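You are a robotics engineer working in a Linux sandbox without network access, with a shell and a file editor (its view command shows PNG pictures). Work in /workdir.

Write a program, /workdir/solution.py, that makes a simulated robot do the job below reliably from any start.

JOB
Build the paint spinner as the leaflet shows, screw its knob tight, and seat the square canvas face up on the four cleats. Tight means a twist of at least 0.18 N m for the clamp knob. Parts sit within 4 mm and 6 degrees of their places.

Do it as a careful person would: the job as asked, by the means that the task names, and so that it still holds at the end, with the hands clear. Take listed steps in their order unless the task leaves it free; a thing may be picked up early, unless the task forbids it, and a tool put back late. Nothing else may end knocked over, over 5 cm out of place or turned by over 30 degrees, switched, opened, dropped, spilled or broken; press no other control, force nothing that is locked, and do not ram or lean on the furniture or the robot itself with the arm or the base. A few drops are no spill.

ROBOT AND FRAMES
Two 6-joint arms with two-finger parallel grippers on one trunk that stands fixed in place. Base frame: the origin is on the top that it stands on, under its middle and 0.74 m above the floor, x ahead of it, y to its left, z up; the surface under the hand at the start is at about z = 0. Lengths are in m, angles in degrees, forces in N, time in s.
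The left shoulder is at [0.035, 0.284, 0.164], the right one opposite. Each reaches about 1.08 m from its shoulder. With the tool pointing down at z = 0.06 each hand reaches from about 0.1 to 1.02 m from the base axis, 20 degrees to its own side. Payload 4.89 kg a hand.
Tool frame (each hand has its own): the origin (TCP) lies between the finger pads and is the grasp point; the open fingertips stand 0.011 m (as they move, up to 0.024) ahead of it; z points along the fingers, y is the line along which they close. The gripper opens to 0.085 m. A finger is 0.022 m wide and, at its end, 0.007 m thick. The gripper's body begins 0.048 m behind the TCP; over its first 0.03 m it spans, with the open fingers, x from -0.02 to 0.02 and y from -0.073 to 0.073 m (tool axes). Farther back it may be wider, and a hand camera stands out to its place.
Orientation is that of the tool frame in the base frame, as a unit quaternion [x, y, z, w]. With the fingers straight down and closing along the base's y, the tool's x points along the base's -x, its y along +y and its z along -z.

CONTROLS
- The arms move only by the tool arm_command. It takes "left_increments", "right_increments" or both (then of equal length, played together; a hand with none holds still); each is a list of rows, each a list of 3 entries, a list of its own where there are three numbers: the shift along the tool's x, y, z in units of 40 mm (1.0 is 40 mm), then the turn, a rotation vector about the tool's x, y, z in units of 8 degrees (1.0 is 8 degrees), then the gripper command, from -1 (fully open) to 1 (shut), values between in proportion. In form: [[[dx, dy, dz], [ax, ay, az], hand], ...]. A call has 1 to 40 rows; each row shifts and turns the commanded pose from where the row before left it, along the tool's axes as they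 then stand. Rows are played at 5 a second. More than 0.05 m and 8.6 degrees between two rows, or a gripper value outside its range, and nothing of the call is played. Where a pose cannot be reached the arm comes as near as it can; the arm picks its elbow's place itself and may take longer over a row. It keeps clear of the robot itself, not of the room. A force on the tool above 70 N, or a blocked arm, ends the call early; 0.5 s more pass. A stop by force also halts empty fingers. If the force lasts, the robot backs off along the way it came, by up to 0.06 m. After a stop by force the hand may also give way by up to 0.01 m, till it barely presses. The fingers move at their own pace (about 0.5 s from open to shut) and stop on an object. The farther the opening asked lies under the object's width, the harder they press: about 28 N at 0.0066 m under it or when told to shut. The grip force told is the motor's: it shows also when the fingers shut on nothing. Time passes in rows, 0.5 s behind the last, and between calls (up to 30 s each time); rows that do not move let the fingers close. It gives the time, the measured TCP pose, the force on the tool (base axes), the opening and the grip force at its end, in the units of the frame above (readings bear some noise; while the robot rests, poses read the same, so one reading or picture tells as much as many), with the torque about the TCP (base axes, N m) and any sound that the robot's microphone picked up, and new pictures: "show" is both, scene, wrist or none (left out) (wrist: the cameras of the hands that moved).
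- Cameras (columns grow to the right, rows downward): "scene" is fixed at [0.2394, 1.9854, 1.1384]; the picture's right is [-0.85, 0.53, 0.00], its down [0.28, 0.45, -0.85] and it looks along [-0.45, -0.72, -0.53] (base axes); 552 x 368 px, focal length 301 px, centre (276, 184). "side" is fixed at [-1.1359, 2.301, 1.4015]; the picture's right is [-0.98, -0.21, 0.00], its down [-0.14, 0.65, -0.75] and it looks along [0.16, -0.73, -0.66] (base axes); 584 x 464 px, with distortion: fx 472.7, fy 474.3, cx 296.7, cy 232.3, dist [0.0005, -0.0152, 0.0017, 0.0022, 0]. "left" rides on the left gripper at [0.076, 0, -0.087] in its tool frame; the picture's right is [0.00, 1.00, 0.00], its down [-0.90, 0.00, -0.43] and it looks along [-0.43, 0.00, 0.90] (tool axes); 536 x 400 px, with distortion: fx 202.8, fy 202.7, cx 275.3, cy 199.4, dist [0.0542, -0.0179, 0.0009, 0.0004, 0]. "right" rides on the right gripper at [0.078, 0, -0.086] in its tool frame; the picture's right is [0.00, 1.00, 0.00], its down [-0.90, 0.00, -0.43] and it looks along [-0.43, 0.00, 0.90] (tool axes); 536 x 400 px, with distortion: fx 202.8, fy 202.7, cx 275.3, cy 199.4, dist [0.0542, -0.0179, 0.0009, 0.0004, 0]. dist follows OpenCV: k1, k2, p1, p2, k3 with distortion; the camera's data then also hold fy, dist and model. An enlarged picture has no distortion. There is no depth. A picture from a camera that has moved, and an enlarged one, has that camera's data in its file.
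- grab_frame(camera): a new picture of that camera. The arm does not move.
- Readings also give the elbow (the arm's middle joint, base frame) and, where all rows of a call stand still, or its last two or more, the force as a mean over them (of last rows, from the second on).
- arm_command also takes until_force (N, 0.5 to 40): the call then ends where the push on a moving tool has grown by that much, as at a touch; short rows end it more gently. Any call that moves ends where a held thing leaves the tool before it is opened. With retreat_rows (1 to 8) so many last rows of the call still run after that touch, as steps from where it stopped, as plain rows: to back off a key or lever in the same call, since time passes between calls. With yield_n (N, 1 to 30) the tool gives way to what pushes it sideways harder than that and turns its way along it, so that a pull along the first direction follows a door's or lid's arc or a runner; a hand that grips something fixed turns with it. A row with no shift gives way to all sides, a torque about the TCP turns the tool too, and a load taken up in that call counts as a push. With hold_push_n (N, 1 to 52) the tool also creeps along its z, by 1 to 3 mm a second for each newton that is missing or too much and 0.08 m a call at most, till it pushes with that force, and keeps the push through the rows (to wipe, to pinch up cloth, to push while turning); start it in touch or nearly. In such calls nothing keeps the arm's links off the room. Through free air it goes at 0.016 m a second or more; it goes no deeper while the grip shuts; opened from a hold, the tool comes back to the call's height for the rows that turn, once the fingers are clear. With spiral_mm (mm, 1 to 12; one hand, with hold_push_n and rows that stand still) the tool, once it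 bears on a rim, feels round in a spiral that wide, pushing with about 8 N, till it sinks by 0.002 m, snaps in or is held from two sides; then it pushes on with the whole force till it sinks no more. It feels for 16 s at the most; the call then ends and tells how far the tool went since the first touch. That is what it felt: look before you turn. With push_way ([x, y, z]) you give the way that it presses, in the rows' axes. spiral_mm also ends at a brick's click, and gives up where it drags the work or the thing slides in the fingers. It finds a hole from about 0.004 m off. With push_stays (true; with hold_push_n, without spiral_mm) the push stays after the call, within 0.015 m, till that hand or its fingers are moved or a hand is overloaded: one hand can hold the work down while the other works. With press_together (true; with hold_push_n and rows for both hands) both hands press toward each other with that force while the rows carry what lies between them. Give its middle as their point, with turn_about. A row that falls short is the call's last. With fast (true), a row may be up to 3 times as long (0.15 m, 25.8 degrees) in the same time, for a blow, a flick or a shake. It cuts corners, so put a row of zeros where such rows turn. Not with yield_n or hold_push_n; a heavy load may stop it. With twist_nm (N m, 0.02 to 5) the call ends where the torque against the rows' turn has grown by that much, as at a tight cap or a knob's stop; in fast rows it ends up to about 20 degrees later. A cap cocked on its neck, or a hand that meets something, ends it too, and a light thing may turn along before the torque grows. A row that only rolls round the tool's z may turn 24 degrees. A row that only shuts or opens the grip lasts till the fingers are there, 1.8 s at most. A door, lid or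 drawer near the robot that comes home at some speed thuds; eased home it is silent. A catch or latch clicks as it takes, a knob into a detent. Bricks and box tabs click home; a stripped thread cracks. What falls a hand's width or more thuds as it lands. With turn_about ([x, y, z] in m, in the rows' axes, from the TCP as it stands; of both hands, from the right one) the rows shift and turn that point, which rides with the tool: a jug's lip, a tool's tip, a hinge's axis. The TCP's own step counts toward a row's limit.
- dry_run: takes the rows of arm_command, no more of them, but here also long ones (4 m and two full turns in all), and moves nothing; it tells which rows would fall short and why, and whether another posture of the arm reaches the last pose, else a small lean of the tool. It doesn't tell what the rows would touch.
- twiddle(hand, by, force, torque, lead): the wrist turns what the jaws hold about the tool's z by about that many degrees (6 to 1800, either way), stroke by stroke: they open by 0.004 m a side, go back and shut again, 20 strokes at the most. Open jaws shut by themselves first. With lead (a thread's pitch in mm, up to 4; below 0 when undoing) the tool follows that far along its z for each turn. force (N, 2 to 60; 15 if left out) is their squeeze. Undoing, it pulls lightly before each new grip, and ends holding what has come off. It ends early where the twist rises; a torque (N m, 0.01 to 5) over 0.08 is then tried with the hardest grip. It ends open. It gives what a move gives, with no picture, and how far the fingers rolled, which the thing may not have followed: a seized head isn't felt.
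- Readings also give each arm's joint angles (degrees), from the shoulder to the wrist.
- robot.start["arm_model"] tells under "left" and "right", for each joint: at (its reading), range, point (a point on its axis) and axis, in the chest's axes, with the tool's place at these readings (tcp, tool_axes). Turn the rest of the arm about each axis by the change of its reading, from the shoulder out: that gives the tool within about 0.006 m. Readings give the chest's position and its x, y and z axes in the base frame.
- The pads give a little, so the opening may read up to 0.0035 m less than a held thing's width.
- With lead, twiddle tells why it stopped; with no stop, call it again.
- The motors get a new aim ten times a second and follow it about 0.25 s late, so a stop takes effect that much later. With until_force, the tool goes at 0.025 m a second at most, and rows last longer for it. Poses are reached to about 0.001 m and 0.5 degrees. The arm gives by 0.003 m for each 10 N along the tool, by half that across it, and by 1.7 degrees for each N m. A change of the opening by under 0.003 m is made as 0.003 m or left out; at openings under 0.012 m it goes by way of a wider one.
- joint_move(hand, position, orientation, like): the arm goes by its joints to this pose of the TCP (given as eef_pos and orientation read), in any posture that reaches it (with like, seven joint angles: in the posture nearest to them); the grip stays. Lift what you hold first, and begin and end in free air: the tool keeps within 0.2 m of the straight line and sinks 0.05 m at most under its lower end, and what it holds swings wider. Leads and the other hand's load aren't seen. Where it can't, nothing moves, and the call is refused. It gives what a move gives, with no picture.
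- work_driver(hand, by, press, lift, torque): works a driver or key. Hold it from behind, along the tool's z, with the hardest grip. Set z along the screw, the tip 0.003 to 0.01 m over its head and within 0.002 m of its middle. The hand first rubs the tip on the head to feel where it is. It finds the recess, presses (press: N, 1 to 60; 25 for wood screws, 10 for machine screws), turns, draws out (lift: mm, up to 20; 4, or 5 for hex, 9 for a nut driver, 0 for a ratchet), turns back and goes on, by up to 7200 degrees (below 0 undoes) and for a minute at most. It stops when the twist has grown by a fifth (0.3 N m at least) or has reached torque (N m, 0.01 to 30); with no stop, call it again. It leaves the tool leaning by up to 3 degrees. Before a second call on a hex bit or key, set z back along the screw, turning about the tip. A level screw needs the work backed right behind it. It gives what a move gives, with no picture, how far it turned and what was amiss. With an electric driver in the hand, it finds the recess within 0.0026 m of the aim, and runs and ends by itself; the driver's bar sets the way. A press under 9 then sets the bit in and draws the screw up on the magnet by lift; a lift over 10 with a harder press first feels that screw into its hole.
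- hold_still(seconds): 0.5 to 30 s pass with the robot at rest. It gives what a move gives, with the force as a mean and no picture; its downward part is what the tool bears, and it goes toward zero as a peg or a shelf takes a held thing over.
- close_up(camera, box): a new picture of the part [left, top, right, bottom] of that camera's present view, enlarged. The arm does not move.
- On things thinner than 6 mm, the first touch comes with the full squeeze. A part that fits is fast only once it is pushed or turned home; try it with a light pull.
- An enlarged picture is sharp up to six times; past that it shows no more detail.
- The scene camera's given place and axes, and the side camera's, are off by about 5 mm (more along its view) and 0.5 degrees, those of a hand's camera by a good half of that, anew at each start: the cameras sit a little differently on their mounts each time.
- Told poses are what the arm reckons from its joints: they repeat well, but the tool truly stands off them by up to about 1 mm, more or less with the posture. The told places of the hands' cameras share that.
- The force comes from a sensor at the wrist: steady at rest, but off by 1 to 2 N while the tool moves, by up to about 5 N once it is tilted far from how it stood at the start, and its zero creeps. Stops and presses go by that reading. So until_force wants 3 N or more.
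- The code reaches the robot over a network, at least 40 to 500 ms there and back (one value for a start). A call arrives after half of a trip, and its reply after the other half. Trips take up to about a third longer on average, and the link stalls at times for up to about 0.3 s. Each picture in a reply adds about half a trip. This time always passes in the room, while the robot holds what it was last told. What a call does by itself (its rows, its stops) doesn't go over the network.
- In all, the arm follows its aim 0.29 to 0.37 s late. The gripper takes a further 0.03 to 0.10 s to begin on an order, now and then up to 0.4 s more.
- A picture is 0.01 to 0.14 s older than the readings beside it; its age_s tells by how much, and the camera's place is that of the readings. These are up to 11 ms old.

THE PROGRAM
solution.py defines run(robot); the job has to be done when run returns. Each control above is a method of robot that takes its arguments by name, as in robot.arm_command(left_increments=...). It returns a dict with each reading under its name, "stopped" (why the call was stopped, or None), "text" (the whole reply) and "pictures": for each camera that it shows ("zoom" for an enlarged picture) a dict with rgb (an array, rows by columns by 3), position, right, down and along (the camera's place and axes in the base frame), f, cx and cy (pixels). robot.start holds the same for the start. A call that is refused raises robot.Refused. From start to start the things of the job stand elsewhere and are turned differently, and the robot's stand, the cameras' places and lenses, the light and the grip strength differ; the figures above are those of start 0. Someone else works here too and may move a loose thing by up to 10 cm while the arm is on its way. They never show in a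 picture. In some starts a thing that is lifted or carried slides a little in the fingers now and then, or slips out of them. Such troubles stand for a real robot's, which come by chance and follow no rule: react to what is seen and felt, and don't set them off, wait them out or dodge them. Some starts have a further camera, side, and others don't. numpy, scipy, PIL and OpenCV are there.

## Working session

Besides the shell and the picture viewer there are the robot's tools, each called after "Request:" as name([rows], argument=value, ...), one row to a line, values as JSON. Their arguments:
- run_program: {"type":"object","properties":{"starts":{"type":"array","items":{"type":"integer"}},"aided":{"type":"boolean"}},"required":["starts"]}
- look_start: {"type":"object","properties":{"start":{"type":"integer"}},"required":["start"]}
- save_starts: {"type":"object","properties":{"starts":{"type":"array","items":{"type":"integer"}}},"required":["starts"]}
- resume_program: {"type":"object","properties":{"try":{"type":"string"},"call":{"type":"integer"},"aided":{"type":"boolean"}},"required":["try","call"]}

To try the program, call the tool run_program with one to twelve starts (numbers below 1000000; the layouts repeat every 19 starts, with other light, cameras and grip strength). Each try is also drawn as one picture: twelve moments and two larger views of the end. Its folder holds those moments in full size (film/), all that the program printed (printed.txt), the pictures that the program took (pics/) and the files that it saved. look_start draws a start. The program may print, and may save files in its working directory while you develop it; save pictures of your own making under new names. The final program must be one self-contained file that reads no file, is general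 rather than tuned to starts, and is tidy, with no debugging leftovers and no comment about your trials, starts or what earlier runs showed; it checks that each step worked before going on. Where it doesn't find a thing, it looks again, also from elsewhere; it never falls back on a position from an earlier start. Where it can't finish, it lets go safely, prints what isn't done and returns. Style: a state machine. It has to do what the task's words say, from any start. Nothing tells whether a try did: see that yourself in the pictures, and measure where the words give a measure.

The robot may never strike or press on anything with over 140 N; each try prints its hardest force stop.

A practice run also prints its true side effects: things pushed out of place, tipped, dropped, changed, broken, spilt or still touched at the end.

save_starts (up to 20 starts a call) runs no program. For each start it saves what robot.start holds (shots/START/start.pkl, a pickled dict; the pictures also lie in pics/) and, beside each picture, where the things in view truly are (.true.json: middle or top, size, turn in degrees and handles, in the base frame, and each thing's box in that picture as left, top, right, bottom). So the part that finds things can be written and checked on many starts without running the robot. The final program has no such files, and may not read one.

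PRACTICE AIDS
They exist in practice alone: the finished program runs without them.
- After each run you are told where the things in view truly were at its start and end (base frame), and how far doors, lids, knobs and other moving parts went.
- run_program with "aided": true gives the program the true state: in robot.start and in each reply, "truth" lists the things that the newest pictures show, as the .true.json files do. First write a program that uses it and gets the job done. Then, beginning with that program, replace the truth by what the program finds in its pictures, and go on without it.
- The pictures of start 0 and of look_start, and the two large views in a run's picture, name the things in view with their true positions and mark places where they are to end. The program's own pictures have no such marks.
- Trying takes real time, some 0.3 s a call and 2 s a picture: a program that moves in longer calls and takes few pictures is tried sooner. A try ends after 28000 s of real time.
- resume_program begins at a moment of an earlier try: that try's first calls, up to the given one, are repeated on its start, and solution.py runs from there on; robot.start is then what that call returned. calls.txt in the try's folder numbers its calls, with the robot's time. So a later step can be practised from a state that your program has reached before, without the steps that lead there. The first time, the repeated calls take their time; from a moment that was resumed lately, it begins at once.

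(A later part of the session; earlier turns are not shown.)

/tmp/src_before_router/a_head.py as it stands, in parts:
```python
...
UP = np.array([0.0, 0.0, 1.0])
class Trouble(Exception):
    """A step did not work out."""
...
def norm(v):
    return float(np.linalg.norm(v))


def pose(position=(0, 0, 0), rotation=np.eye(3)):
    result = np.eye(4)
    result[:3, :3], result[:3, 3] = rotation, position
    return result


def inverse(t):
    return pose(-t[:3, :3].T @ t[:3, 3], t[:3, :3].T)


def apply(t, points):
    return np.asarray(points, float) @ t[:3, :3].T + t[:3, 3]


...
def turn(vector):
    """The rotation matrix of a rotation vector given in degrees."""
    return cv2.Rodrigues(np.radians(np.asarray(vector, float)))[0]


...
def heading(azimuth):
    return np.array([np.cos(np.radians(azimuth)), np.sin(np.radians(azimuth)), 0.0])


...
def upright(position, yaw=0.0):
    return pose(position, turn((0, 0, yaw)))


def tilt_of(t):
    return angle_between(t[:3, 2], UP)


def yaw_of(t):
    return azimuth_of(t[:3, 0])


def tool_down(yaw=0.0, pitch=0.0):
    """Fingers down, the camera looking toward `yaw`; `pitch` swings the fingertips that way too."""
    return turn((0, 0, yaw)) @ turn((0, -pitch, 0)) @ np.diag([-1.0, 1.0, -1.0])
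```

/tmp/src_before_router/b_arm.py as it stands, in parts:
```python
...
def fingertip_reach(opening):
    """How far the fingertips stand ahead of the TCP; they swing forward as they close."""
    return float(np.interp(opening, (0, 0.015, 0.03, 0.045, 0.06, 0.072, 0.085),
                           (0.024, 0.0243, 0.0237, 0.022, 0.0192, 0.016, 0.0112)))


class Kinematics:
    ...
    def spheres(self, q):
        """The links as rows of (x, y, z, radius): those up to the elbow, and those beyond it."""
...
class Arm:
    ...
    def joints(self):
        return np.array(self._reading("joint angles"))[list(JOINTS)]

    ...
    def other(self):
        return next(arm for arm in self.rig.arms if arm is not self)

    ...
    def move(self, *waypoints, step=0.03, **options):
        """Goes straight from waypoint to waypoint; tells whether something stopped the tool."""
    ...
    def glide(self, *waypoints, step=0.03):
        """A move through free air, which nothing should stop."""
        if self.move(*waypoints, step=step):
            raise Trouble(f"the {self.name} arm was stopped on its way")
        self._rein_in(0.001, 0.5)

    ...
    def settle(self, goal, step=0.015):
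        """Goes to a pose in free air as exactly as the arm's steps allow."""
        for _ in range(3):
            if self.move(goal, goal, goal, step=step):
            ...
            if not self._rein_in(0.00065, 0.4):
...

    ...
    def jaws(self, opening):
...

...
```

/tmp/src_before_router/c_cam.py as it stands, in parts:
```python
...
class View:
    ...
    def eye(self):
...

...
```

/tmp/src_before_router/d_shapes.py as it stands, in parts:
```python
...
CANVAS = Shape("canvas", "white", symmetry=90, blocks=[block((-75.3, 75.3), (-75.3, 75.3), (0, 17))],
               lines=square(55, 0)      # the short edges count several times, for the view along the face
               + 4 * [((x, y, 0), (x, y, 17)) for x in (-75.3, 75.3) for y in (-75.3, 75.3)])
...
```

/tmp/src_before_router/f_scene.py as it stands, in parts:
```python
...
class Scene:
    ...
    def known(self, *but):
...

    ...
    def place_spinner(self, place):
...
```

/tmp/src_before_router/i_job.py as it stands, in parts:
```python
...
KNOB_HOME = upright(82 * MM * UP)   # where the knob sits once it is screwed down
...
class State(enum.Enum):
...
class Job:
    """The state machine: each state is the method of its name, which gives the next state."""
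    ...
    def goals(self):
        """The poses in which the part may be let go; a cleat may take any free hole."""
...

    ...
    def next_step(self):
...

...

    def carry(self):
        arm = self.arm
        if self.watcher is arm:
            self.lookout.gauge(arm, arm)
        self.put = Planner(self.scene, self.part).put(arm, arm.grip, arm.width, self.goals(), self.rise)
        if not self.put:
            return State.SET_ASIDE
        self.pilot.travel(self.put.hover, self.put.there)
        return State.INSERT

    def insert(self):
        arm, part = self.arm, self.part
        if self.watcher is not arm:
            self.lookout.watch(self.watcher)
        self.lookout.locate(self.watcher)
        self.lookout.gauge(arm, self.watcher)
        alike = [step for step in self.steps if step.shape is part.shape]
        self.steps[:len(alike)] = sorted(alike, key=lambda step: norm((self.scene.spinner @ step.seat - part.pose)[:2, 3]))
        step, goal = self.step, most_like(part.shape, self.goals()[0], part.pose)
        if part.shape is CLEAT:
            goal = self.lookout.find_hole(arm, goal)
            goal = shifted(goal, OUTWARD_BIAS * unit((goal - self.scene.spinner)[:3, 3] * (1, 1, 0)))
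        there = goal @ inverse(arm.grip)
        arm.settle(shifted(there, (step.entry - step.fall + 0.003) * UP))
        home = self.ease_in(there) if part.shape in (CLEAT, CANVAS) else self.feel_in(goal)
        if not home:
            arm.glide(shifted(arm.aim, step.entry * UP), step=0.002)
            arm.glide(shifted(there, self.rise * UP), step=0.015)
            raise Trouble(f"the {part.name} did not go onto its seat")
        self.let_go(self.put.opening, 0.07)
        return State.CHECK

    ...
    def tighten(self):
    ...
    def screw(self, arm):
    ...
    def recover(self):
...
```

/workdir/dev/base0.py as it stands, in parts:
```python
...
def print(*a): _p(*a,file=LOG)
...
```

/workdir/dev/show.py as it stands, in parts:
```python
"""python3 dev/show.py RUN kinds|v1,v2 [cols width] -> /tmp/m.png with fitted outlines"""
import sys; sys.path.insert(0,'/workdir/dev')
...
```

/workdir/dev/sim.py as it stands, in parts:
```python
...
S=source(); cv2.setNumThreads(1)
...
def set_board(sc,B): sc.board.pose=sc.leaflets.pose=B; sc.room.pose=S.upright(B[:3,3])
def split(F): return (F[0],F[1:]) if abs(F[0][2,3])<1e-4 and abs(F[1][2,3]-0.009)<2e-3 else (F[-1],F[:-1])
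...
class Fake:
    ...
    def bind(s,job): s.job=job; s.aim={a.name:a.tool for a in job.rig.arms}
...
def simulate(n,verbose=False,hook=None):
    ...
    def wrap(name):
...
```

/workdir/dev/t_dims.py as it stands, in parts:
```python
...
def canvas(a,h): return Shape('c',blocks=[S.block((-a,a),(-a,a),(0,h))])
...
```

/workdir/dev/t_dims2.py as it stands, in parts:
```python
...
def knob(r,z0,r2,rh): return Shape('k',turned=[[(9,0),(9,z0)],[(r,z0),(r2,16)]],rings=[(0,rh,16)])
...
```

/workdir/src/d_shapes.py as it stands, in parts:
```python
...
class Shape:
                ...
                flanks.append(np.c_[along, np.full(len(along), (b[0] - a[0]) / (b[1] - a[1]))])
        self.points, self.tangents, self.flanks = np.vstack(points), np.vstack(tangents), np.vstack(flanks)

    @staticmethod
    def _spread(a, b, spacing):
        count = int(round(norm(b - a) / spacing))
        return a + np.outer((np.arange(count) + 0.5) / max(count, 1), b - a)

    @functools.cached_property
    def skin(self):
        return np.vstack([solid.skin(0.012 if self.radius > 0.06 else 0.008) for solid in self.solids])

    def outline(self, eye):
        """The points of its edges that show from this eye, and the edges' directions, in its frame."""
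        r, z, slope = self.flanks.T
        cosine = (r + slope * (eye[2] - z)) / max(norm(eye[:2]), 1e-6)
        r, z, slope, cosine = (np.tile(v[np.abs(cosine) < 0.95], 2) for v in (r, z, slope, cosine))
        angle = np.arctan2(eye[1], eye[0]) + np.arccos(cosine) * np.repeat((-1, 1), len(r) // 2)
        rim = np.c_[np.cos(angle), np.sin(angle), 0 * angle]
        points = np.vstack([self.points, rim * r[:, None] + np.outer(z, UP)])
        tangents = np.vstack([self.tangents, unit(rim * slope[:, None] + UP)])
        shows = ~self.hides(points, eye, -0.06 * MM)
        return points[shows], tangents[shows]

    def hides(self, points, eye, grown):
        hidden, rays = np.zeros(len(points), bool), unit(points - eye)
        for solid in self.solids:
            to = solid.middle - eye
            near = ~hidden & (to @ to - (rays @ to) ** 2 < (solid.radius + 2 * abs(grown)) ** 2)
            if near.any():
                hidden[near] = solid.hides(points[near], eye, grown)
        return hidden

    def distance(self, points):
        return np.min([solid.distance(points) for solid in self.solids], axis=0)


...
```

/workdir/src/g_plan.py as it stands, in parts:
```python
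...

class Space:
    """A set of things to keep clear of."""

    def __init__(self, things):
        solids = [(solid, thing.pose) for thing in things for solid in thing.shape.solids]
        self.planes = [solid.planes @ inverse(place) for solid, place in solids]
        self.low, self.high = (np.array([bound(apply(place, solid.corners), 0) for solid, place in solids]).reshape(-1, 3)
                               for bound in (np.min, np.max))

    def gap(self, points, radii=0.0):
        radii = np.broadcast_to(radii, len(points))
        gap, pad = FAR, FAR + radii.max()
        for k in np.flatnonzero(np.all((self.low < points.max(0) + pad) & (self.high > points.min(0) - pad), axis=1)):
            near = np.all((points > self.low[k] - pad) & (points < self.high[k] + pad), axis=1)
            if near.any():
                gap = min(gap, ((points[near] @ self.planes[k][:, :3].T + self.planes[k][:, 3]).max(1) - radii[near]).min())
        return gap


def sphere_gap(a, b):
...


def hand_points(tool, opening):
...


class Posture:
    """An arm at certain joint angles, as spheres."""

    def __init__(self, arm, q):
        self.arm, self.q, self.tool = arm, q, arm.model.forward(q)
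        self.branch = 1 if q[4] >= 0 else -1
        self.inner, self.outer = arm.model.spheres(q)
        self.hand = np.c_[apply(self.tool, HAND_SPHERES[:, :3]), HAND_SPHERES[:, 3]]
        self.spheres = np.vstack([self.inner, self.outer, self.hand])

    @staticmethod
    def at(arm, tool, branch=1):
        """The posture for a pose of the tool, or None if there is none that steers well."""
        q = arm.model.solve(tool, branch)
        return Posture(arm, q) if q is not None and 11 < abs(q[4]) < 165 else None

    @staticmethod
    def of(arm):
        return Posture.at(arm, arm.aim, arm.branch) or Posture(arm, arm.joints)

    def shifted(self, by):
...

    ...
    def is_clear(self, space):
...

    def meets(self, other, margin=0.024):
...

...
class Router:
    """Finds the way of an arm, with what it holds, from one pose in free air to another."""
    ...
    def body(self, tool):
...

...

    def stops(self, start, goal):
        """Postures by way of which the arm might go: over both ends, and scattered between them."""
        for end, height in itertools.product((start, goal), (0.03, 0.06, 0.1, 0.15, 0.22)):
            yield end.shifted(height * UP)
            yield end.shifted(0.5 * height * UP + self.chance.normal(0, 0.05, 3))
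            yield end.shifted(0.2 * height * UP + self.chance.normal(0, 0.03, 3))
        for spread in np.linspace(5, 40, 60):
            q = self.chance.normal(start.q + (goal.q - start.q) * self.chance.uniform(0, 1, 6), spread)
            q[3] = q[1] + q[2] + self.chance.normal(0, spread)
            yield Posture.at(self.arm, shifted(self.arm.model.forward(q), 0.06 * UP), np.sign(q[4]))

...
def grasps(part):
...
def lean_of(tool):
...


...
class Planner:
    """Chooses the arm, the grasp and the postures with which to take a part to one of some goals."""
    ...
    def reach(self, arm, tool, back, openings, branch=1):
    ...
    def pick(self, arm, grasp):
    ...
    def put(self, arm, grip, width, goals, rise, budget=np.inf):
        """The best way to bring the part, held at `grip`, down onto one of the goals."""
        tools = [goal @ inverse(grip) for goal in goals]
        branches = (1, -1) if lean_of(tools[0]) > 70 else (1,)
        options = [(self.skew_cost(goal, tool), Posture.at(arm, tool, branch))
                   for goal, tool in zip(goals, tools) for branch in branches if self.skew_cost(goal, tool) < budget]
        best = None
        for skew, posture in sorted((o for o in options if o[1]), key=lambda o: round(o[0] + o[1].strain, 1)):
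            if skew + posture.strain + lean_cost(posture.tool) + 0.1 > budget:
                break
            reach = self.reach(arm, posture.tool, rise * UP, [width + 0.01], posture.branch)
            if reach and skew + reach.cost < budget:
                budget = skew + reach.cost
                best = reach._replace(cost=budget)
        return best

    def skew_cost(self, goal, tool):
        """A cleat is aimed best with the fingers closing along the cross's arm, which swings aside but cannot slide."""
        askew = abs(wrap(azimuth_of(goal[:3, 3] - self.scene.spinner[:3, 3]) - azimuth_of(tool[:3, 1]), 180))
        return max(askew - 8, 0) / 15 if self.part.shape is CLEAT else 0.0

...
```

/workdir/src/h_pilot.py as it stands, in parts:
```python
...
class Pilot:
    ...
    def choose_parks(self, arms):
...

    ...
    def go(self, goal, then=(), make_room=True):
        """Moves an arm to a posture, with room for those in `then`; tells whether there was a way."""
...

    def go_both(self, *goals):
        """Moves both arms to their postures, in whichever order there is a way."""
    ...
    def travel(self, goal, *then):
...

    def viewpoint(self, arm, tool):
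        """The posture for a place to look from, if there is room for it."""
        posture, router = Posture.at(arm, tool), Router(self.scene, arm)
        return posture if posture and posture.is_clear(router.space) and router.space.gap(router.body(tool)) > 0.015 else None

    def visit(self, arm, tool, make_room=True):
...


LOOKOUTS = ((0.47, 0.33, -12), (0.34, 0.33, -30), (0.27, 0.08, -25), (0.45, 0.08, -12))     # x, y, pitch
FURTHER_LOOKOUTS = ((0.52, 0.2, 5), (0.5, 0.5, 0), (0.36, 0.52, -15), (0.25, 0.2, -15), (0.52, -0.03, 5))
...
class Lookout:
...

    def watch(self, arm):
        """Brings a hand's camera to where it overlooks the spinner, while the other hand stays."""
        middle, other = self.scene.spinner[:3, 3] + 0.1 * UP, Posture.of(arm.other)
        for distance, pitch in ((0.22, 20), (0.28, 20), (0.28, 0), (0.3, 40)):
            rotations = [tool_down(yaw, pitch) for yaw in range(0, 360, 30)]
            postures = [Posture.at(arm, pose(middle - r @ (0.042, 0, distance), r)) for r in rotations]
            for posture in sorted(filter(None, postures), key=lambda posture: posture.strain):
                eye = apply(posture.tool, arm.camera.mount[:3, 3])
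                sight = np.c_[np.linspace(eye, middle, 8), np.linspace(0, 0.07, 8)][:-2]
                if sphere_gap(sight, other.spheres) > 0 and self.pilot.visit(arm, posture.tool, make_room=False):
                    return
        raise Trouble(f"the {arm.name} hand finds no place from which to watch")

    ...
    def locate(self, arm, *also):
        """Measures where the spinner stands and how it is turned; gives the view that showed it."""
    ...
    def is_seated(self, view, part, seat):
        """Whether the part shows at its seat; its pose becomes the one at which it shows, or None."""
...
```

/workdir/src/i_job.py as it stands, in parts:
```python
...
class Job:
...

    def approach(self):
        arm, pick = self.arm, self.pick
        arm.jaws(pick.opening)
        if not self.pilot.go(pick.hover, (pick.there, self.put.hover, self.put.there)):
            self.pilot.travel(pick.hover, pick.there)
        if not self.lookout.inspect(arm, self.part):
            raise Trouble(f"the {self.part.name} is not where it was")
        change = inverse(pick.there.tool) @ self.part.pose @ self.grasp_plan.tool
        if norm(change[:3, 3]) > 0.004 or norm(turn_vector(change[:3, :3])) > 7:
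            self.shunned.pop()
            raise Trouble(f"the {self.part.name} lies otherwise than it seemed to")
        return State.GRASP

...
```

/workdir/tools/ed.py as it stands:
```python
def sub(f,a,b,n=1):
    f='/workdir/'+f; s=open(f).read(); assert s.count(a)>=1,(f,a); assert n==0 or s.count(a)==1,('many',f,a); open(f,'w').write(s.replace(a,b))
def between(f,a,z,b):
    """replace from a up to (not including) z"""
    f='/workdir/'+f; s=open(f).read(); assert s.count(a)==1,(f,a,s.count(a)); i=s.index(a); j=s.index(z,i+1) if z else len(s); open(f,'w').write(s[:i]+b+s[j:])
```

```bash
cd /workdir && cat > dev/t_tight.py <<'E'
from sim import *
import itertools
from collections import Counter
robot=Fake(0); job=S.Job(robot); robot.bind(job); sc=job.scene
def setup(bx,by,x,y,yaw):
    set_board(sc,S.upright((bx,by,0))); 
    for p in sc.parts: p.pose=None
    sc.canvas.pose=sc.board.pose@S.RACK
    sc.seats={sc.foot:np.eye(4)}
    for p,st in zip(sc.parts[1:7],S.LEAFLET): sc.seats[p]=st.seat
    sc.place_spinner(S.upright((x,y,.009),yaw)); job.pilot.choose_parks(job.rig.arms)
def opts():
    planner=S.Planner(sc,None); UP=S.UP
    over=sc.spinner[:3,3]+(0,0,.118); out=[]
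    for arm in job.rig.arms:
        rolls=[S.pose(over,S.tool_down(y)) for y in range(0,360,20)]
        swept=list(filter(None,(S.Posture.at(arm,S.shifted(t,z*UP)) for t in rolls for z in(-.008,.03,.07))))
        workers=list(filter(None,(planner.reach(arm,t,.07*UP,[.05]) for t in rolls)))
        if not workers: continue
        for az,pitch,roll in itertools.product(S.yaw_of(sc.spinner)+np.arange(0,360,90),(25,35,50,60,75),(0,180)):
            F=S.tool_down(az+180,pitch)@S.turn((0,0,roll)); tip=sc.spinner[:3,3]+.107*S.heading(az)+.067*UP
            h=planner.reach(arm.other,S.pose(tip-.023*F[:,2],F),-.05*F[:,2],[.045])
            if h:
                g=min(S.sphere_gap(h.there.spheres,p.spheres) for p in swept)
                g2=max(S.sphere_gap(h.hover.spheres,w.hover.spheres) for w in workers)
                if g>0 and g2>.026: out.append((arm.name[0],int(S.wrap(az)),pitch,roll,int(g*1e3),round(h.cost,1)))
    return out
if __name__=='__main__':
    rng=np.random.default_rng(1)
    for k in range(30):
        bx,by=rng.uniform(.3,.356),rng.uniform(-.07,.066); x,y=bx+rng.uniform(-.04,.1),by+rng.uniform(-.06,.09); yaw=rng.uniform(0,90)
        setup(bx,by,x,y,yaw); o=opts()
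        print('%d %d y%d'%(x*1e3,y*1e3,yaw),len(o),' '.join('%s%d/p%d/r%d/g%d/c%.0f'%a for a in sorted(o,key=lambda a:-a[4])[:6]))
E
export OMP_NUM_THREADS=1 OPENBLAS_NUM_THREADS=1; cd dev; time python3 t_tight.py
```

```text
308 141 y28 3 l28/p35/r0/g11/c5 r28/p35/r0/g11/c3 l-61/p35/r0/g9/c4
340 65 y2 7 r92/p75/r0/g49/c8 r92/p75/r180/g49/c7 r92/p60/r0/g45/c6 r92/p50/r0/g42/c5 r92/p60/r180/g38/c6 r92/p50/r180/g14/c4
348 61 y27 2 l-152/p35/r0/g11/c2 l-62/p35/r0/g9/c2
341 -81 y23 1 r113/p35/r0/g10/c3
369 55 y86 13 r86/p75/r0/g49/c7 r86/p75/r180/g49/c6 l-93/p60/r0/g45/c6 r86/p60/r0/g45/c5 l-93/p50/r0/g42/c4 r86/p50/r0/g42/c4
339 -32 y87 13 l-92/p75/r180/g49/c7 r87/p75/r0/g49/c8 r87/p75/r180/g49/c8 l-92/p60/r0/g45/c6 r87/p60/r0/g45/c5 l-92/p50/r0/g42/c5
376 2 y55 4 r55/p50/r180/g13/c3 l-124/p35/r0/g10/c4 r55/p35/r0/g10/c2 r145/p35/r0/g10/c3
385 -55 y5 11 r95/p75/r0/g49/c9 r95/p75/r180/g49/c9 r95/p60/r0/g45/c5 l-174/p50/r0/g42/c4 r95/p50/r0/g42/c4 r95/p60/r180/g37/c5
378 24 y75 12 r75/p75/r0/g49/c7 r75/p75/r180/g49/c6 r75/p60/r0/g45/c4 r75/p50/r0/g42/c3 r165/p50/r0/g42/c4 r75/p60/r180/g37/c4
393 -38 y73 9 r73/p75/r0/g49/c7 r73/p75/r180/g49/c6 r73/p60/r0/g45/c4 r73/p50/r0/g42/c3 r73/p60/r180/g38/c4 r73/p50/r180/g14/c3
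325 97 y17 0 
385 117 y42 7 l-137/p60/r0/g45/c5 l-137/p50/r0/g42/c4 r-137/p75/r0/g24/c7 r-137/p75/r180/g24/c7 r-137/p60/r0/g15/c5 r-137/p60/r180/g15/c5
365 -21 y75 9 r75/p75/r0/g49/c7 r75/p75/r180/g49/c6 r75/p60/r0/g45/c4 r75/p50/r0/g42/c3 r75/p60/r180/g37/c4 r75/p50/r180/g13/c3
365 20 y86 8 r86/p75/r0/g49/c7 r86/p75/r180/g49/c7 r86/p60/r0/g45/c5 r86/p50/r0/g42/c4 r86/p60/r180/g38/c5 r86/p50/r180/g14/c4
393 -1 y53 2 l-126/p35/r0/g11/c3 r143/p35/r0/g10/c3
390 85 y79 13 r79/p75/r0/g49/c7 r79/p75/r180/g49/c6 r79/p60/r0/g45/c5 r169/p60/r0/g45/c6 r79/p50/r0/g42/c4 r169/p50/r0/g42/c5
404 -64 y74 9 r74/p75/r0/g49/c7 r74/p75/r180/g49/c7 r74/p60/r0/g45/c4 r74/p50/r0/g42/c3 r74/p60/r180/g37/c4 r74/p50/r180/g13/c3
286 38 y28 2 l28/p35/r0/g11/c4 r28/p35/r0/g11/c2
354 -104 y23 1 r113/p35/r0/g10/c2
372 -58 y65 8 r65/p60/r0/g45/c4 r65/p50/r0/g42/c3 r155/p50/r0/g42/c4 r65/p60/r180/g37/c4 r65/p50/r180/g13/c3 r155/p50/r180/g13/c4
418 23 y72 11 r72/p60/r0/g45/c4 r162/p60/r0/g45/c5 r72/p50/r0/g42/c3 r162/p50/r0/g42/c4 r72/p60/r180/g38/c4 r162/p60/r180/g37/c6
306 93 y21 2 l21/p35/r0/g9/c5 r21/p35/r0/g9/c4
310 -5 y62 11 r62/p75/r0/g49/c7 r62/p75/r180/g49/c6 r62/p60/r0/g45/c5 r62/p50/r0/g42/c4 r152/p50/r0/g42/c5 r62/p60/r180/g37/c4
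326 20 y41 5 l-48/p50/r0/g42/c5 r41/p35/r0/g18/c2 l-48/p50/r180/g16/c3 l-48/p35/r0/g12/c2 l-138/p35/r0/g9/c3
394 38 y40 3 r-139/p60/r0/g15/c5 r-139/p60/r180/g15/c5 l-139/p35/r0/g9/c3
309 -72 y28 2 r28/p35/r0/g11/c2 r118/p35/r0/g9/c3
413 64 y71 6 r71/p50/r0/g42/c4 r71/p60/r180/g39/c4 r71/p50/r180/g15/c3 r71/p35/r0/g11/c2 l161/p35/r0/g9/c2 r161/p35/r0/g9/c3
430 54 y45 4 l-134/p50/r0/g42/c5 l-134/p35/r0/g10/c2 r-134/p60/r0/g9/c5 r-134/p60/r180/g9/c5
294 -43 y45 4 r45/p50/r0/g42/c4 r45/p50/r180/g18/c3 r45/p35/r0/g15/c2 r135/p35/r0/g10/c3
411 -11 y13 7 l-166/p50/r0/g42/c4 r103/p50/r0/g42/c4 l-166/p50/r180/g14/c4 r103/p50/r180/g13/c4 l-166/p35/r0/g10/c2 r103/p35/r0/g10/c2
real	0m12.405s
user	0m11.953s
sys	0m0.152s
```

```bash
cd /workdir/dev && python3 - <<'E'
s=open('t_tight.py').read()
s=s.replace("for az,pitch,roll in itertools.product(S.yaw_of(sc.spinner)+np.arange(0,360,90),(25,35,50,60,75),(0,180)):","for az,pitch,roll in itertools.product(S.yaw_of(sc.spinner)+np.arange(0,360,90),(35,45,60),(0,-15,15,-30,30)):")
s=s.replace("F=S.tool_down(az+180,pitch)@S.turn((0,0,roll)); tip=sc.spinner[:3,3]+.107*S.heading(az)+.067*UP","Q=S.turn(roll*S.heading(az)); F=Q@S.tool_down(az+180,pitch); tip=sc.spinner[:3,3]+.107*S.heading(az)+.072*UP-.005*Q[:,2]")
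s=s.replace("key=lambda a:-a[4])[:6]","key=lambda a:a[5]+abs(a[3])/15+2*(a[4]<20))[:5]")
open('t_tight.py','w').write(s)
E
export OMP_NUM_THREADS=1 OPENBLAS_NUM_THREADS=1; time python3 t_tight.py; grep -n -A14 TIGHTEN ../runs/027_start0/log.txt | cut -c1-330 | head -30
```

```text
308 141 y28 9 l-61/p45/r-15/g36/c3 l-61/p35/r-30/g25/c3 r28/p35/r0/g11/c3 l-61/p35/r-15/g15/c2 l-61/p45/r-30/g33/c4
340 65 y2 13 r92/p45/r0/g33/c4 r92/p45/r15/g35/c3 r92/p35/r30/g26/c3 r92/p35/r0/g11/c3 r92/p35/r15/g13/c2
348 61 y27 12 l-152/p45/r0/g32/c3 l-152/p35/r0/g11/c2 l-62/p35/r0/g9/c2 l-62/p35/r-30/g30/c3 l-152/p45/r-15/g35/c4
341 -81 y23 9 r113/p35/r0/g10/c3 r113/p35/r30/g26/c3 r113/p45/r15/g35/c4 r113/p35/r15/g13/c3 r113/p35/r-30/g25/c4
369 55 y86 24 r86/p45/r0/g32/c3 l-93/p45/r0/g32/c3 l-93/p35/r0/g10/c2 r86/p35/r0/g10/c2 r86/p45/r15/g35/c3
339 -32 y87 14 r87/p45/r0/g33/c4 l-92/p45/r0/g33/c4 r87/p45/r15/g35/c3 r87/p35/r0/g11/c2 l-92/p35/r0/g11/c3
376 2 y55 17 r55/p45/r0/g32/c3 r55/p35/r0/g10/c2 r55/p45/r-15/g35/c3 r55/p35/r-30/g25/c3 r145/p35/r0/g10/c3
385 -55 y5 23 r95/p45/r0/g32/c3 l-174/p45/r0/g32/c3 r95/p35/r0/g10/c2 r95/p45/r15/g36/c3 r-174/p35/r0/g10/c2
378 24 y75 25 r75/p45/r0/g32/c3 r165/p45/r0/g32/c4 l165/p35/r0/g10/c2 r75/p35/r0/g10/c2 r75/p45/r-15/g35/c3
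393 -38 y73 27 r73/p45/r0/g32/c3 r163/p45/r0/g32/c3 l163/p35/r0/g10/c2 r73/p45/r15/g35/c3 r163/p35/r0/g10/c2
325 97 y17 6 r107/p35/r30/g26/c3 l-72/p35/r30/g26/c4 l-72/p35/r15/g14/c3 r17/p35/r-15/g15/c5 l17/p35/r-15/g15/c6
385 117 y42 15 l-137/p45/r0/g31/c3 l-137/p35/r0/g9/c2 l-137/p45/r15/g36/c3 l-137/p45/r-15/g36/c4 r-137/p35/r30/g25/c3
365 -21 y75 20 r75/p45/r0/g32/c3 r75/p45/r15/g35/c3 r75/p35/r0/g10/c2 r75/p45/r-15/g35/c3 r165/p35/r0/g10/c2
365 20 y86 17 r86/p45/r0/g32/c3 r86/p45/r15/g35/c3 r86/p35/r0/g10/c2 r86/p60/r0/g45/c5 r86/p35/r30/g25/c3
393 -1 y53 12 r143/p35/r-30/g25/c3 r143/p35/r0/g10/c3 r143/p45/r-15/g36/c4 l-126/p35/r0/g11/c3 r143/p35/r-15/g14/c3
390 85 y79 24 r79/p45/r0/g31/c3 r169/p45/r0/g33/c4 l169/p35/r0/g12/c2 r79/p35/r0/g9/c2 r79/p45/r15/g36/c3
404 -64 y74 28 r164/p45/r0/g32/c3 r74/p45/r0/g32/c3 l164/p35/r0/g10/c2 l164/p45/r15/g28/c3 r74/p45/r-15/g35/c3
286 38 y28 7 r28/p35/r-15/g22/c3 r28/p35/r0/g11/c2 l28/p35/r0/g11/c4 r28/p35/r15/g13/c3 l28/p35/r-15/g13/c4
354 -104 y23 12 r113/p45/r0/g32/c4 r113/p35/r0/g10/c2 r113/p35/r30/g26/c3 r113/p45/r15/g35/c4 r113/p45/r-15/g35/c4
372 -58 y65 21 r65/p45/r0/g32/c3 r155/p45/r0/g32/c3 r65/p45/r15/g35/c3 r155/p35/r0/g10/c2 r65/p35/r0/g10/c2
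418 23 y72 28 l162/p45/r0/g31/c3 r72/p45/r0/g32/c3 r162/p45/r0/g31/c4 l162/p35/r0/g9/c2 r162/p45/r-15/g36/c3
306 93 y21 6 l-68/p35/r-30/g28/c3 r21/p35/r0/g9/c4 r21/p35/r-15/g14/c4 l21/p35/r0/g9/c5 l21/p35/r-15/g14/c4
310 -5 y62 21 r62/p45/r0/g31/c3 l-27/p35/r15/g21/c3 r62/p35/r0/g9/c2 r62/p45/r-15/g36/c3 r62/p45/r15/g35/c3
326 20 y41 16 l-48/p45/r0/g34/c3 l-48/p35/r-15/g21/c2 l-48/p35/r0/g12/c2 r41/p35/r0/g18/c2 l-138/p35/r0/g9/c3
394 38 y40 12 l-139/p45/r0/g31/c4 l-139/p35/r0/g9/c3 l-139/p35/r30/g25/c3 l-139/p45/r15/g36/c4 l-139/p35/r15/g15/c2
309 -72 y28 12 r28/p35/r-15/g22/c3 r28/p35/r0/g11/c2 r118/p35/r0/g9/c3 l-151/p35/r30/g26/c4 r28/p35/r-30/g27/c4
413 64 y71 21 r71/p45/r0/g33/c3 l161/p45/r0/g27/c4 l161/p35/r0/g9/c2 r71/p35/r0/g11/c2 r71/p45/r-15/g35/c3
430 54 y45 21 l-134/p45/r0/g32/c4 l-134/p35/r0/g10/c2 l-134/p35/r30/g25/c3 l-134/p45/r15/g35/c4 r-134/p35/r30/g25/c3
294 -43 y45 13 r45/p45/r0/g36/c3 r45/p35/r0/g15/c2 r45/p45/r15/g38/c3 r45/p45/r-15/g35/c3 r45/p35/r-30/g26/c3
411 -11 y13 23 l-166/p45/r0/g32/c3 r103/p45/r0/g32/c4 l-166/p45/r15/g35/c3 l-166/p35/r0/g10/c2 r-166/p35/r0/g10/c2
103:TIGHTEN knob #166 t330 cpu27
104-    locate v50 sh 0.62  hub [404.  -49.6  72.8] t0 y66 | err [-0.  -0.6 -0.2] t0 y66.0 
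105-  #174 arm_com left {'until_force': 4} [0.4549, 0.0644, 0.0909] F [-0.1, -1.7, 1.8] w 0.0451  
106-  #179 twiddle right {'hand': 'right', 'by': 1800, 'lead': 1.25, 'torque': 0.3} [0.4033, -0.0493, 0.1241] F [0.1, 0.3, -0.8] w 0.0516  ['fingers rolled: 1060.0', 'strokes: 7']
107-  #180 twiddle right {'hand': 'right', 'by': 1800, 'lead': 1.25, 'torque': 0.3} [0.4041, -0.049, 0.1218] F [-0.6, 0.3, 0.3] w 0.0516  ['fingers rolled: 900.0', 'strokes: 6']
108-  #181 twiddle right {'hand': 'right', 'by': 1800, 'lead': 1.25, 'torque': 0.3} [0.4031, -0.049, 0.1215] F [0.1, 0.5, 0.4] w 0.0521 the twist at the wrist rose to the torque asked for ['fingers rolled: 202.0', 'strokes: 4']
109-    locate v51 sh 0.61  hub [404.  -49.2  72.8] t0 y67 | err [-0.  -0.2 -0.2] t0 y66.0 
110-    is_seated v51 sh 0.71 True knob [403.6 -49.5  99.8] t0 y67 | err [-0.4 -0.5  0.8] t0 y-34.0 
111-PLAN cleat #186 t523 cpu28
112-    plan left  cost 2.0+1.0 lean 20/19 w 27 [ 59.  44.  80. 141. 100.  30.] [ 36.   9. 123. 151.  95.  14.]
113-APPROACH cleat #186 t523 cpu30
114-    inspect v52 sh 0.80 True cleat [ 385.7 -305.9   33.3] t0 y0 | err [-1.3  0.1  0.3] t0 y-112.0 
115-GRASP cleat #191 t541 cpu30
116-  #195 arm_com left {'until_force': 5} [0.3818, -0.3038, 0.0586] F [0.2, -0.6, 0.2] w 0.0451  
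117-  #197 arm_com left {'until_force': 12} [0.3821, -0.3037, 0.1098] F [-0.2, 0.2, -0.3] w 0.0269  
real	0m13.963s
user	0m13.609s
sys	0m0.091s
```

```bash
cd /workdir && PYTHONPATH=tools python3 - <<'E'
from ed import *
between('src/i_job.py','    def tighten(self):','    def screw(self, arm):','''    def tighten(self):
        scene = self.scene
        for worker, helper in Planner(scene, None).stations()[:6]:
            for reach in (worker, helper):
                reach.there.arm.jaws(reach.opening)
            if self.pilot.go_both(worker.hover, helper.hover):
                break
        else:
            raise Trouble("there is no room for both hands at the spinner")
        arm, before = worker.there.arm, scene.spinner
        self.lookout.locate(arm)
        change = scene.spinner @ inverse(before)
        if abs(yaw_of(change)) > 6 or norm((scene.spinner - before)[:3, 3]) > 0.008:
            raise Trouble("the cross has moved")
        try:
            arm.other.settle(change @ helper.hover.tool)
            if arm.other.move(change @ helper.there.tool, step=0.004, until_force=4):
                raise Trouble("the hand that is to hold the cross met something")
            arm.other.jaws(0.028)
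            arm.settle(change @ worker.there.tool)
            tight = self.screw(arm)
        finally:
            for reach in (worker, helper):
                hand = reach.there.arm
                hand.jaws(reach.opening)
                hand.glide(shifted(hand.aim, reach.hover.tool[:3, 3] - reach.there.tool[:3, 3]), step=0.015)
        view = self.lookout.locate(arm)
        if not (self.lookout.is_seated(view, scene.knob, KNOB_HOME) and tight):
            raise Trouble("the knob is not screwed down tight")
        return self.next_step()

''')
between('src/i_job.py','    def stations(self):','    def recover(self):','')
s=open('src/g_plan.py').read()
s+='''
    def stations(self):
        """Ways for one hand to come down over the knob while the other straddles an end of the cross, the best first."""
        spinner, options = self.scene.spinner, []
        over_knob = apply(self.scene.knob.pose, (0, 0, 0.005 + fingertip_reach(0.035)))
        for arm in self.scene.parks:
            rolls = [pose(over_knob, tool_down(yaw)) for yaw in range(0, 360, 20)]
            workers = list(filter(None, (self.reach(arm, tool, 0.07 * UP, [0.05]) for tool in rolls)))
            swept = [worker.there.shifted(z * UP) for worker in workers for z in (-0.008, 0.03, 0.07)]
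            for azimuth, pitch, lean in itertools.product(range(0, 360, 90), (35, 45, 60), range(-30, 31, 15)):
                end = spinner @ upright(0.107 * heading(azimuth) + 0.072 * UP, azimuth) @ pose(rotation=turn((lean, 0, 0)))
                tool = end @ pose(-0.005 * UP, tool_down(180, pitch)) @ pose(-0.023 * UP)
                helper = workers and self.reach(arm.other, tool, -0.05 * tool[:3, 2], [0.045])
                if not helper:
                    continue
                gap = min(sphere_gap(helper.there.spheres, posture.spheres) for posture in swept if posture)
                free = [worker for worker in workers if not helper.hover.meets(worker.hover)]
                if gap > 0.005 and free:
                    worker = min(free, key=lambda worker: worker.cost)
                    options.append((worker.cost + helper.cost + abs(lean) / 15 + 2 * (gap < 0.02), worker, helper))
        return [option[1:] for option in sorted(options, key=lambda option: option[0])]
'''
open('src/g_plan.py','w').write(s)
E
cat > dev/t_watch.py <<'E'
from sim import *
from collections import Counter
for n in map(int,sys.argv[1].split(',')):
    def hook(job,name):
        if name=='insert' and job.part.shape is S.CANVAS: raise KeyboardInterrupt
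    job=simulate(n,False,hook); sc=job.scene; arm=job.arm.other; other=S.Posture.of(job.arm); UP=S.UP
    print(n,job.arm.name,other.q.round(),other.tool[:3,3].round(3),other.tool[:3,2].round(2),sc.spinner[:3,3].round(3))
    middle=sc.spinner[:3,3]+.1*UP
    for distance, pitch in ((0.22, 20), (0.28, 20), (0.28, 0), (0.3, 40),(.22,40),(.16,40),(.2,55)):
        row=[]
        for yaw in range(0,360,30):
            r=S.tool_down(yaw,pitch); p=S.Posture.at(arm,S.pose(middle-r@(.042,0,distance),r))
            if not p: row.append('-'); continue
            eye=S.apply(p.tool,arm.camera.mount[:3,3]); sight=np.c_[np.linspace(eye,middle,8),np.linspace(0,.07,8)][:-2]
            row.append('%s%d/%d'%('' if job.pilot.viewpoint(arm,p.tool) else 'x',S.sphere_gap(sight,other.spheres)*1e3,S.sphere_gap(p.spheres,other.spheres)*1e3))
        print(distance,pitch,*row)
E
export OMP_NUM_THREADS=1 OPENBLAS_NUM_THREADS=1; cd dev; python3 t_watch.py 3,8
```

```text
3 left [ 50.  59.  49.  18. 115. -90.] [0.365 0.    0.165] [-0.26  0.97  0.  ] [0.358 0.082 0.009]
0.22 20 -48/-75 -5/-56 -25/-50 -36/-52 -46/-46 -13/-55 7/-46 24/-26 36/-41 23/-68 -15/-76 -22/-70
0.28 20 -54/-64 -8/-46 -27/-22 -42/-24 -47/-22 -21/-24 10/-11 29/1 41/-25 9/-57 -28/-66 -35/-61
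0.28 0 -52/-19 -48/-9 -39/-32 -43/-54 -43/-55 -38/-47 -31/-57 -25/-43 -25/-28 -32/-25 -40/-26 -48/-27
0.3 40 x-33/-87 5/-79 -31/15 -69/9 -43/-13 x-5/-3 - - - - - 11/-35
0.22 40 -22/-78 2/-67 -27/7 -53/-36 -35/-46 -6/-48 x22/6 - - - 63/-30 22/-47
0.16 40 22/-81 -1/-49 -26/-4 -54/-45 -33/-61 -9/-58 16/-9 - - 56/-11 53/-52 41/-60
0.2 55 x34/-69 3/-28 -31/15 -63/-11 -42/-66 x-6/-40 x25/21 - - - x71/-41 22/-42
8 left [ 49.  51.  64.  25. 116. -90.] [0.349 0.052 0.165] [-0.26  0.97  0.  ] [0.329 0.13  0.009]
0.22 20 -9/-84 0/-71 -20/-51 -35/-68 -40/-42 -20/-62 0/-56 18/-30 - 38/-68 26/-82 17/-92
0.28 20 -27/-80 -25/-85 -21/-46 -40/-52 -51/-42 -21/-52 1/-37 22/-16 - 37/-71 11/-82 1/-87
0.28 0 -36/-50 -32/-33 -33/-61 -39/-88 -45/-75 -38/-66 -26/-91 -21/-70 -20/-57 -23/-61 -37/-45 -46/-62
0.3 40 x-32/-71 17/-72 -18/-3 -57/6 -57/-36 -18/-25 - - - - - 13/-27
0.22 40 -14/-73 12/-64 -17/2 -44/-27 -44/-61 -17/-64 12/3 - - - x65/-24 23/-29
0.16 40 29/-75 6/-64 -19/10 -44/-32 -44/-65 -19/-57 6/-2 29/8 - 53/-16 53/-47 45/-72
0.2 55 x38/-57 x14/-2 -19/27 -54/-8 -55/-75 -19/-41 x14/10 - - - - 20/-68
```

```bash
cd /workdir && PYTHONPATH=tools python3 - <<'E'
from ed import *
between('src/h_pilot.py','    def watch(self, arm):','    @staticmethod\n    def gauge','')
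between('src/h_pilot.py','    def viewpoint(self, arm, tool):','LOOKOUTS = ','''    def visit(self, arm, tool):
        """Goes to a place to look from, if there is room for it."""
        posture = Router(self.scene, arm).viewpoint(tool)
        return bool(posture) and self.go(posture)


''')
sub('src/g_plan.py','''    def stops(self, start, goal):''','''    def viewpoint(self, tool):
        """The posture for a place to look from, if there is room for it."""
        posture = Posture.at(self.arm, tool)
        return posture if posture and posture.is_clear(self.space) and self.space.gap(self.body(tool)) > 0.015 else None

    def stops(self, start, goal):''')
sub('src/g_plan.py','''            if reach and skew + reach.cost < budget:
''','''            if reach and skew + reach.cost < budget and (self.part.shape is not CANVAS or self.watch_posts(reach)):
''')
sub('src/g_plan.py','''    def skew_cost(self, goal, tool):''','''    @functools.cached_property
    def overlooks(self):
        """Postures in which a hand's camera overlooks the spinner, with their lines of sight, the best first."""
        middle, found = self.scene.spinner[:3, 3] + 0.1 * UP, []
        for arm in self.scene.parks:
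            router = Router(self.scene, arm)
            for (rank, (distance, pitch)), yaw in itertools.product(enumerate(OVERLOOKS), range(0, 360, 20)):
                posture = router.viewpoint(pose(middle, tool_down(yaw, pitch)) @ pose((-0.042, 0, -distance)))
                if posture:
                    eye = apply(posture.tool, arm.camera.mount[:3, 3])
                    sight = np.c_[np.linspace(eye, middle, 8), np.linspace(0, 0.07, 8)][:-2]
                    found.append((0.5 * rank + posture.strain, posture, sight))
        return [option[1:] for option in sorted(found, key=lambda option: option[0])]

    def watch_posts(self, put):
        """Where the other hand can wait and watch while the canvas is put down."""
        busy = np.vstack([put.there.spheres, put.hover.spheres, (put.hover.shifted(0.04 * UP) or put.hover).spheres])
        return [posture for posture, sight in self.overlooks if posture.arm is not put.there.arm
                and sphere_gap(sight, busy) > 0 and sphere_gap(posture.spheres, busy) > 0.03]

    def skew_cost(self, goal, tool):''')
sub('src/g_plan.py','''

class Space:''','''OVERLOOKS = ((0.22, 20), (0.28, 20), (0.28, 0), (0.3, 40))       # distance from the spinner, pitch


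class Space:''')
sub('src/i_job.py','''        self.pilot.travel(self.put.hover, self.put.there)
        return State.INSERT
''','''        if self.watcher is arm:
            self.pilot.travel(self.put.hover, self.put.there)
        elif not any(self.pilot.go_both(self.put.hover, post) for post in planner.watch_posts(self.put)[:4]):
            raise Trouble("there is no free way to the spinner for both hands")
        return State.INSERT
''')
sub('src/i_job.py','''        self.put = Planner(self.scene, self.part).put(arm, arm.grip, arm.width, self.goals(), self.rise)
''','''        self.put = planner.put(arm, arm.grip, arm.width, self.goals(), self.rise)
''')
sub('src/i_job.py','''    def carry(self):
        arm = self.arm
''','''    def carry(self):
        arm, planner = self.arm, Planner(self.scene, self.part)
''')
sub('src/i_job.py','''        if self.watcher is not arm:
            self.lookout.watch(self.watcher)
''','')
E
export OMP_NUM_THREADS=1 OPENBLAS_NUM_THREADS=1; time python3 dev/sim.py 0-18
```

```text
0 ok t562 cpu14  grasp/cleat/hand:0
2 ok t561 cpu15  grasp/knob/hand:-1
5 ok t604 cpu16 ['detour cleat'] set_aside/cleat/hand:-2 grasp/cleat/hand:0
9 FAIL t152 cpu7 ['bearing PLAN: there is no way to take hold of the bearing x4'] 
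10 FAIL t501 cpu30 ['cleat PLAN: there is no way to take hold of the cleat x4'] 
14 ok t567 cpu13  grasp/knob/hand:0 carry//joint_move:0 finish//joint_move:0
16 FAIL t218 cpu5 ['lower arm PLAN: there is no way to take hold of the lower arm x4'] 
clean 12 of 19 time,cpu [557.8333  13.9167]
real	2m21.529s
user	4m36.724s
sys	0m0.189s
```

```bash
cd /workdir && cat > dev/why.py <<'E'
"""python3 dev/why.py N,M: runs the sim to its first Trouble; tells what blocks the picks; draws /tmp/m.png"""
from sim import *
from collections import Counter
from scipy.spatial.distance import cdist
NM=lambda p: np.array(['base']*5+['sh']*5+['up']*11+['elb']*4+['fore']*11+['w1']*5+['w2']*4+['w3']*6+['hand']*len(p.hand))
def pair(a,b,na,nb):
    d=cdist(a[:,:3],b[:,:3])-a[:,3:]-b[:,3]; i,j=np.unravel_index(d.argmin(),d.shape); return '%s-%s'%(na[i],nb[j]),d.min()
def top(sc,mark=None):
    im=np.full((420,700,3),255,np.uint8); px=lambda P: np.int32(np.c_[350-P[:,1]*600,380-P[:,0]*600])
    for t in [sc.board,sc.leaflets,sc.mast]+sorted(sc.known(),key=lambda p:p.middle[2]):
        for s in t.shape.solids: cv2.polylines(im,[cv2.convexHull(px(S.apply(t.pose,s.corners)))],True,(0,0,255) if t is mark else (0,0,0) if t in sc.parts else (160,160,160))
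    for y in(-.42,.42): cv2.circle(im,tuple(map(int,px(np.array([[.06,y]]))[0])),45,(255,0,0))
    return im
def explain(job):
    sc,part=job.scene,job.part; P=S.Planner(sc,part)
    for arm in job.rig.arms:
        C=Counter(); best={}
        for g in S.grasps(part):
            T=part.pose@g.tool; v=0
            if S.lean_of(T)>62: continue
            p=S.Posture.at(arm,T)
            if not p: k='noik'
            else:
                N=NM(p); H=S.hand_points(T,g.width+.009); L=np.vstack([p.inner[10:],p.outer]); k,v=pair(p.spheres[34:],p.inner[:21],N[34:],N)
                if P.loose.gap(H)<.003: k,v='loose',P.loose.gap(H)
                elif P.fixed.gap(H)<.001: k,v='fixed',P.fixed.gap(H)
                elif P.everything.gap(L[:,:3],L[:,3])<.012: k,v='link',P.everything.gap(L[:,:3],L[:,3])
                elif not p.is_clear(P.everything): k='self '+k
                elif all(p.meets(q) for q in sc.parks[arm.other]): k,v=max((pair(p.spheres,q.spheres,N,N) for q in sc.parks[arm.other]),key=lambda x:x[1]); k='other '+k
                else: k='PICK' if P.pick(arm,g) else 'approach'
            C[k]+=1; best[k]=max(best.get(k,-1),v)
        print('  ',arm.name,['%s x%d %.0f'%(k,c,best[k]*1e3) for k,c in C.items()])
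if __name__=='__main__':
    ims=[]
    for n in map(int,sys.argv[1].split(',')):
        keep={}
        def hook(job,name):
            if name=='recover': raise KeyboardInterrupt
            keep.update({p:p.pose for p in job.scene.parts}); keep['state']=name
        job=simulate(n,False,hook)
        if isinstance(job,str): print(job); continue
        job.part.pose=keep[job.part]; print('==',n,keep['state'],job.part.name,(job.part.middle*1e3).round(),'tilt %d'%S.tilt_of(job.part.pose),[a.joints.round() for a in job.rig.arms])
        if keep['state']=='plan': explain(job)
        ims.append(cv2.putText(top(job.scene,job.part),str(n),(5,410),0,.7,(0,0,0)))
    ims+=[ims[0]*0]*(len(ims)%2); cv2.imwrite('/tmp/m.png',np.vstack([np.hstack(ims[k:k+2]) for k in range(0,len(ims),2)]))
E
export OMP_NUM_THREADS=1 OPENBLAS_NUM_THREADS=1; cd dev; time python3 why.py 9,10,16
```

```text
== 9 plan bearing [174. 421.  14.] tilt 0 [array([-25., -22.,  80.,  58.,  90., -15.]), array([ 46.,   5., 101., 106.,  90., -99.])]
   left ['noik x154 0', 'self hand-base x3 18', 'self hand-sh x11 22']
   right ['link x131 11', 'other hand-base x4 18', 'noik x33 0']
== 10 plan cleat [ 378. -310.   20.] tilt 80 [array([-25., -22.,  80.,  58.,  90., -15.]), array([  20.,   21.,   91.,   93.,   54., -121.])]
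   left ['fixed x12 -3', 'loose x141 3', 'noik x97 0']
   right ['fixed x40 -3', 'loose x190 3', 'noik x20 0']
== 16 plan lower arm [351. 282.  20.] tilt 82 [array([ 10., -22.,  80.,  58.,  90., -15.]), array([ 38.,  13., 102.,  96.,  83.,  18.])]
   left []
   right []
real	0m27.164s
user	0m26.543s
sys	0m0.122s
```

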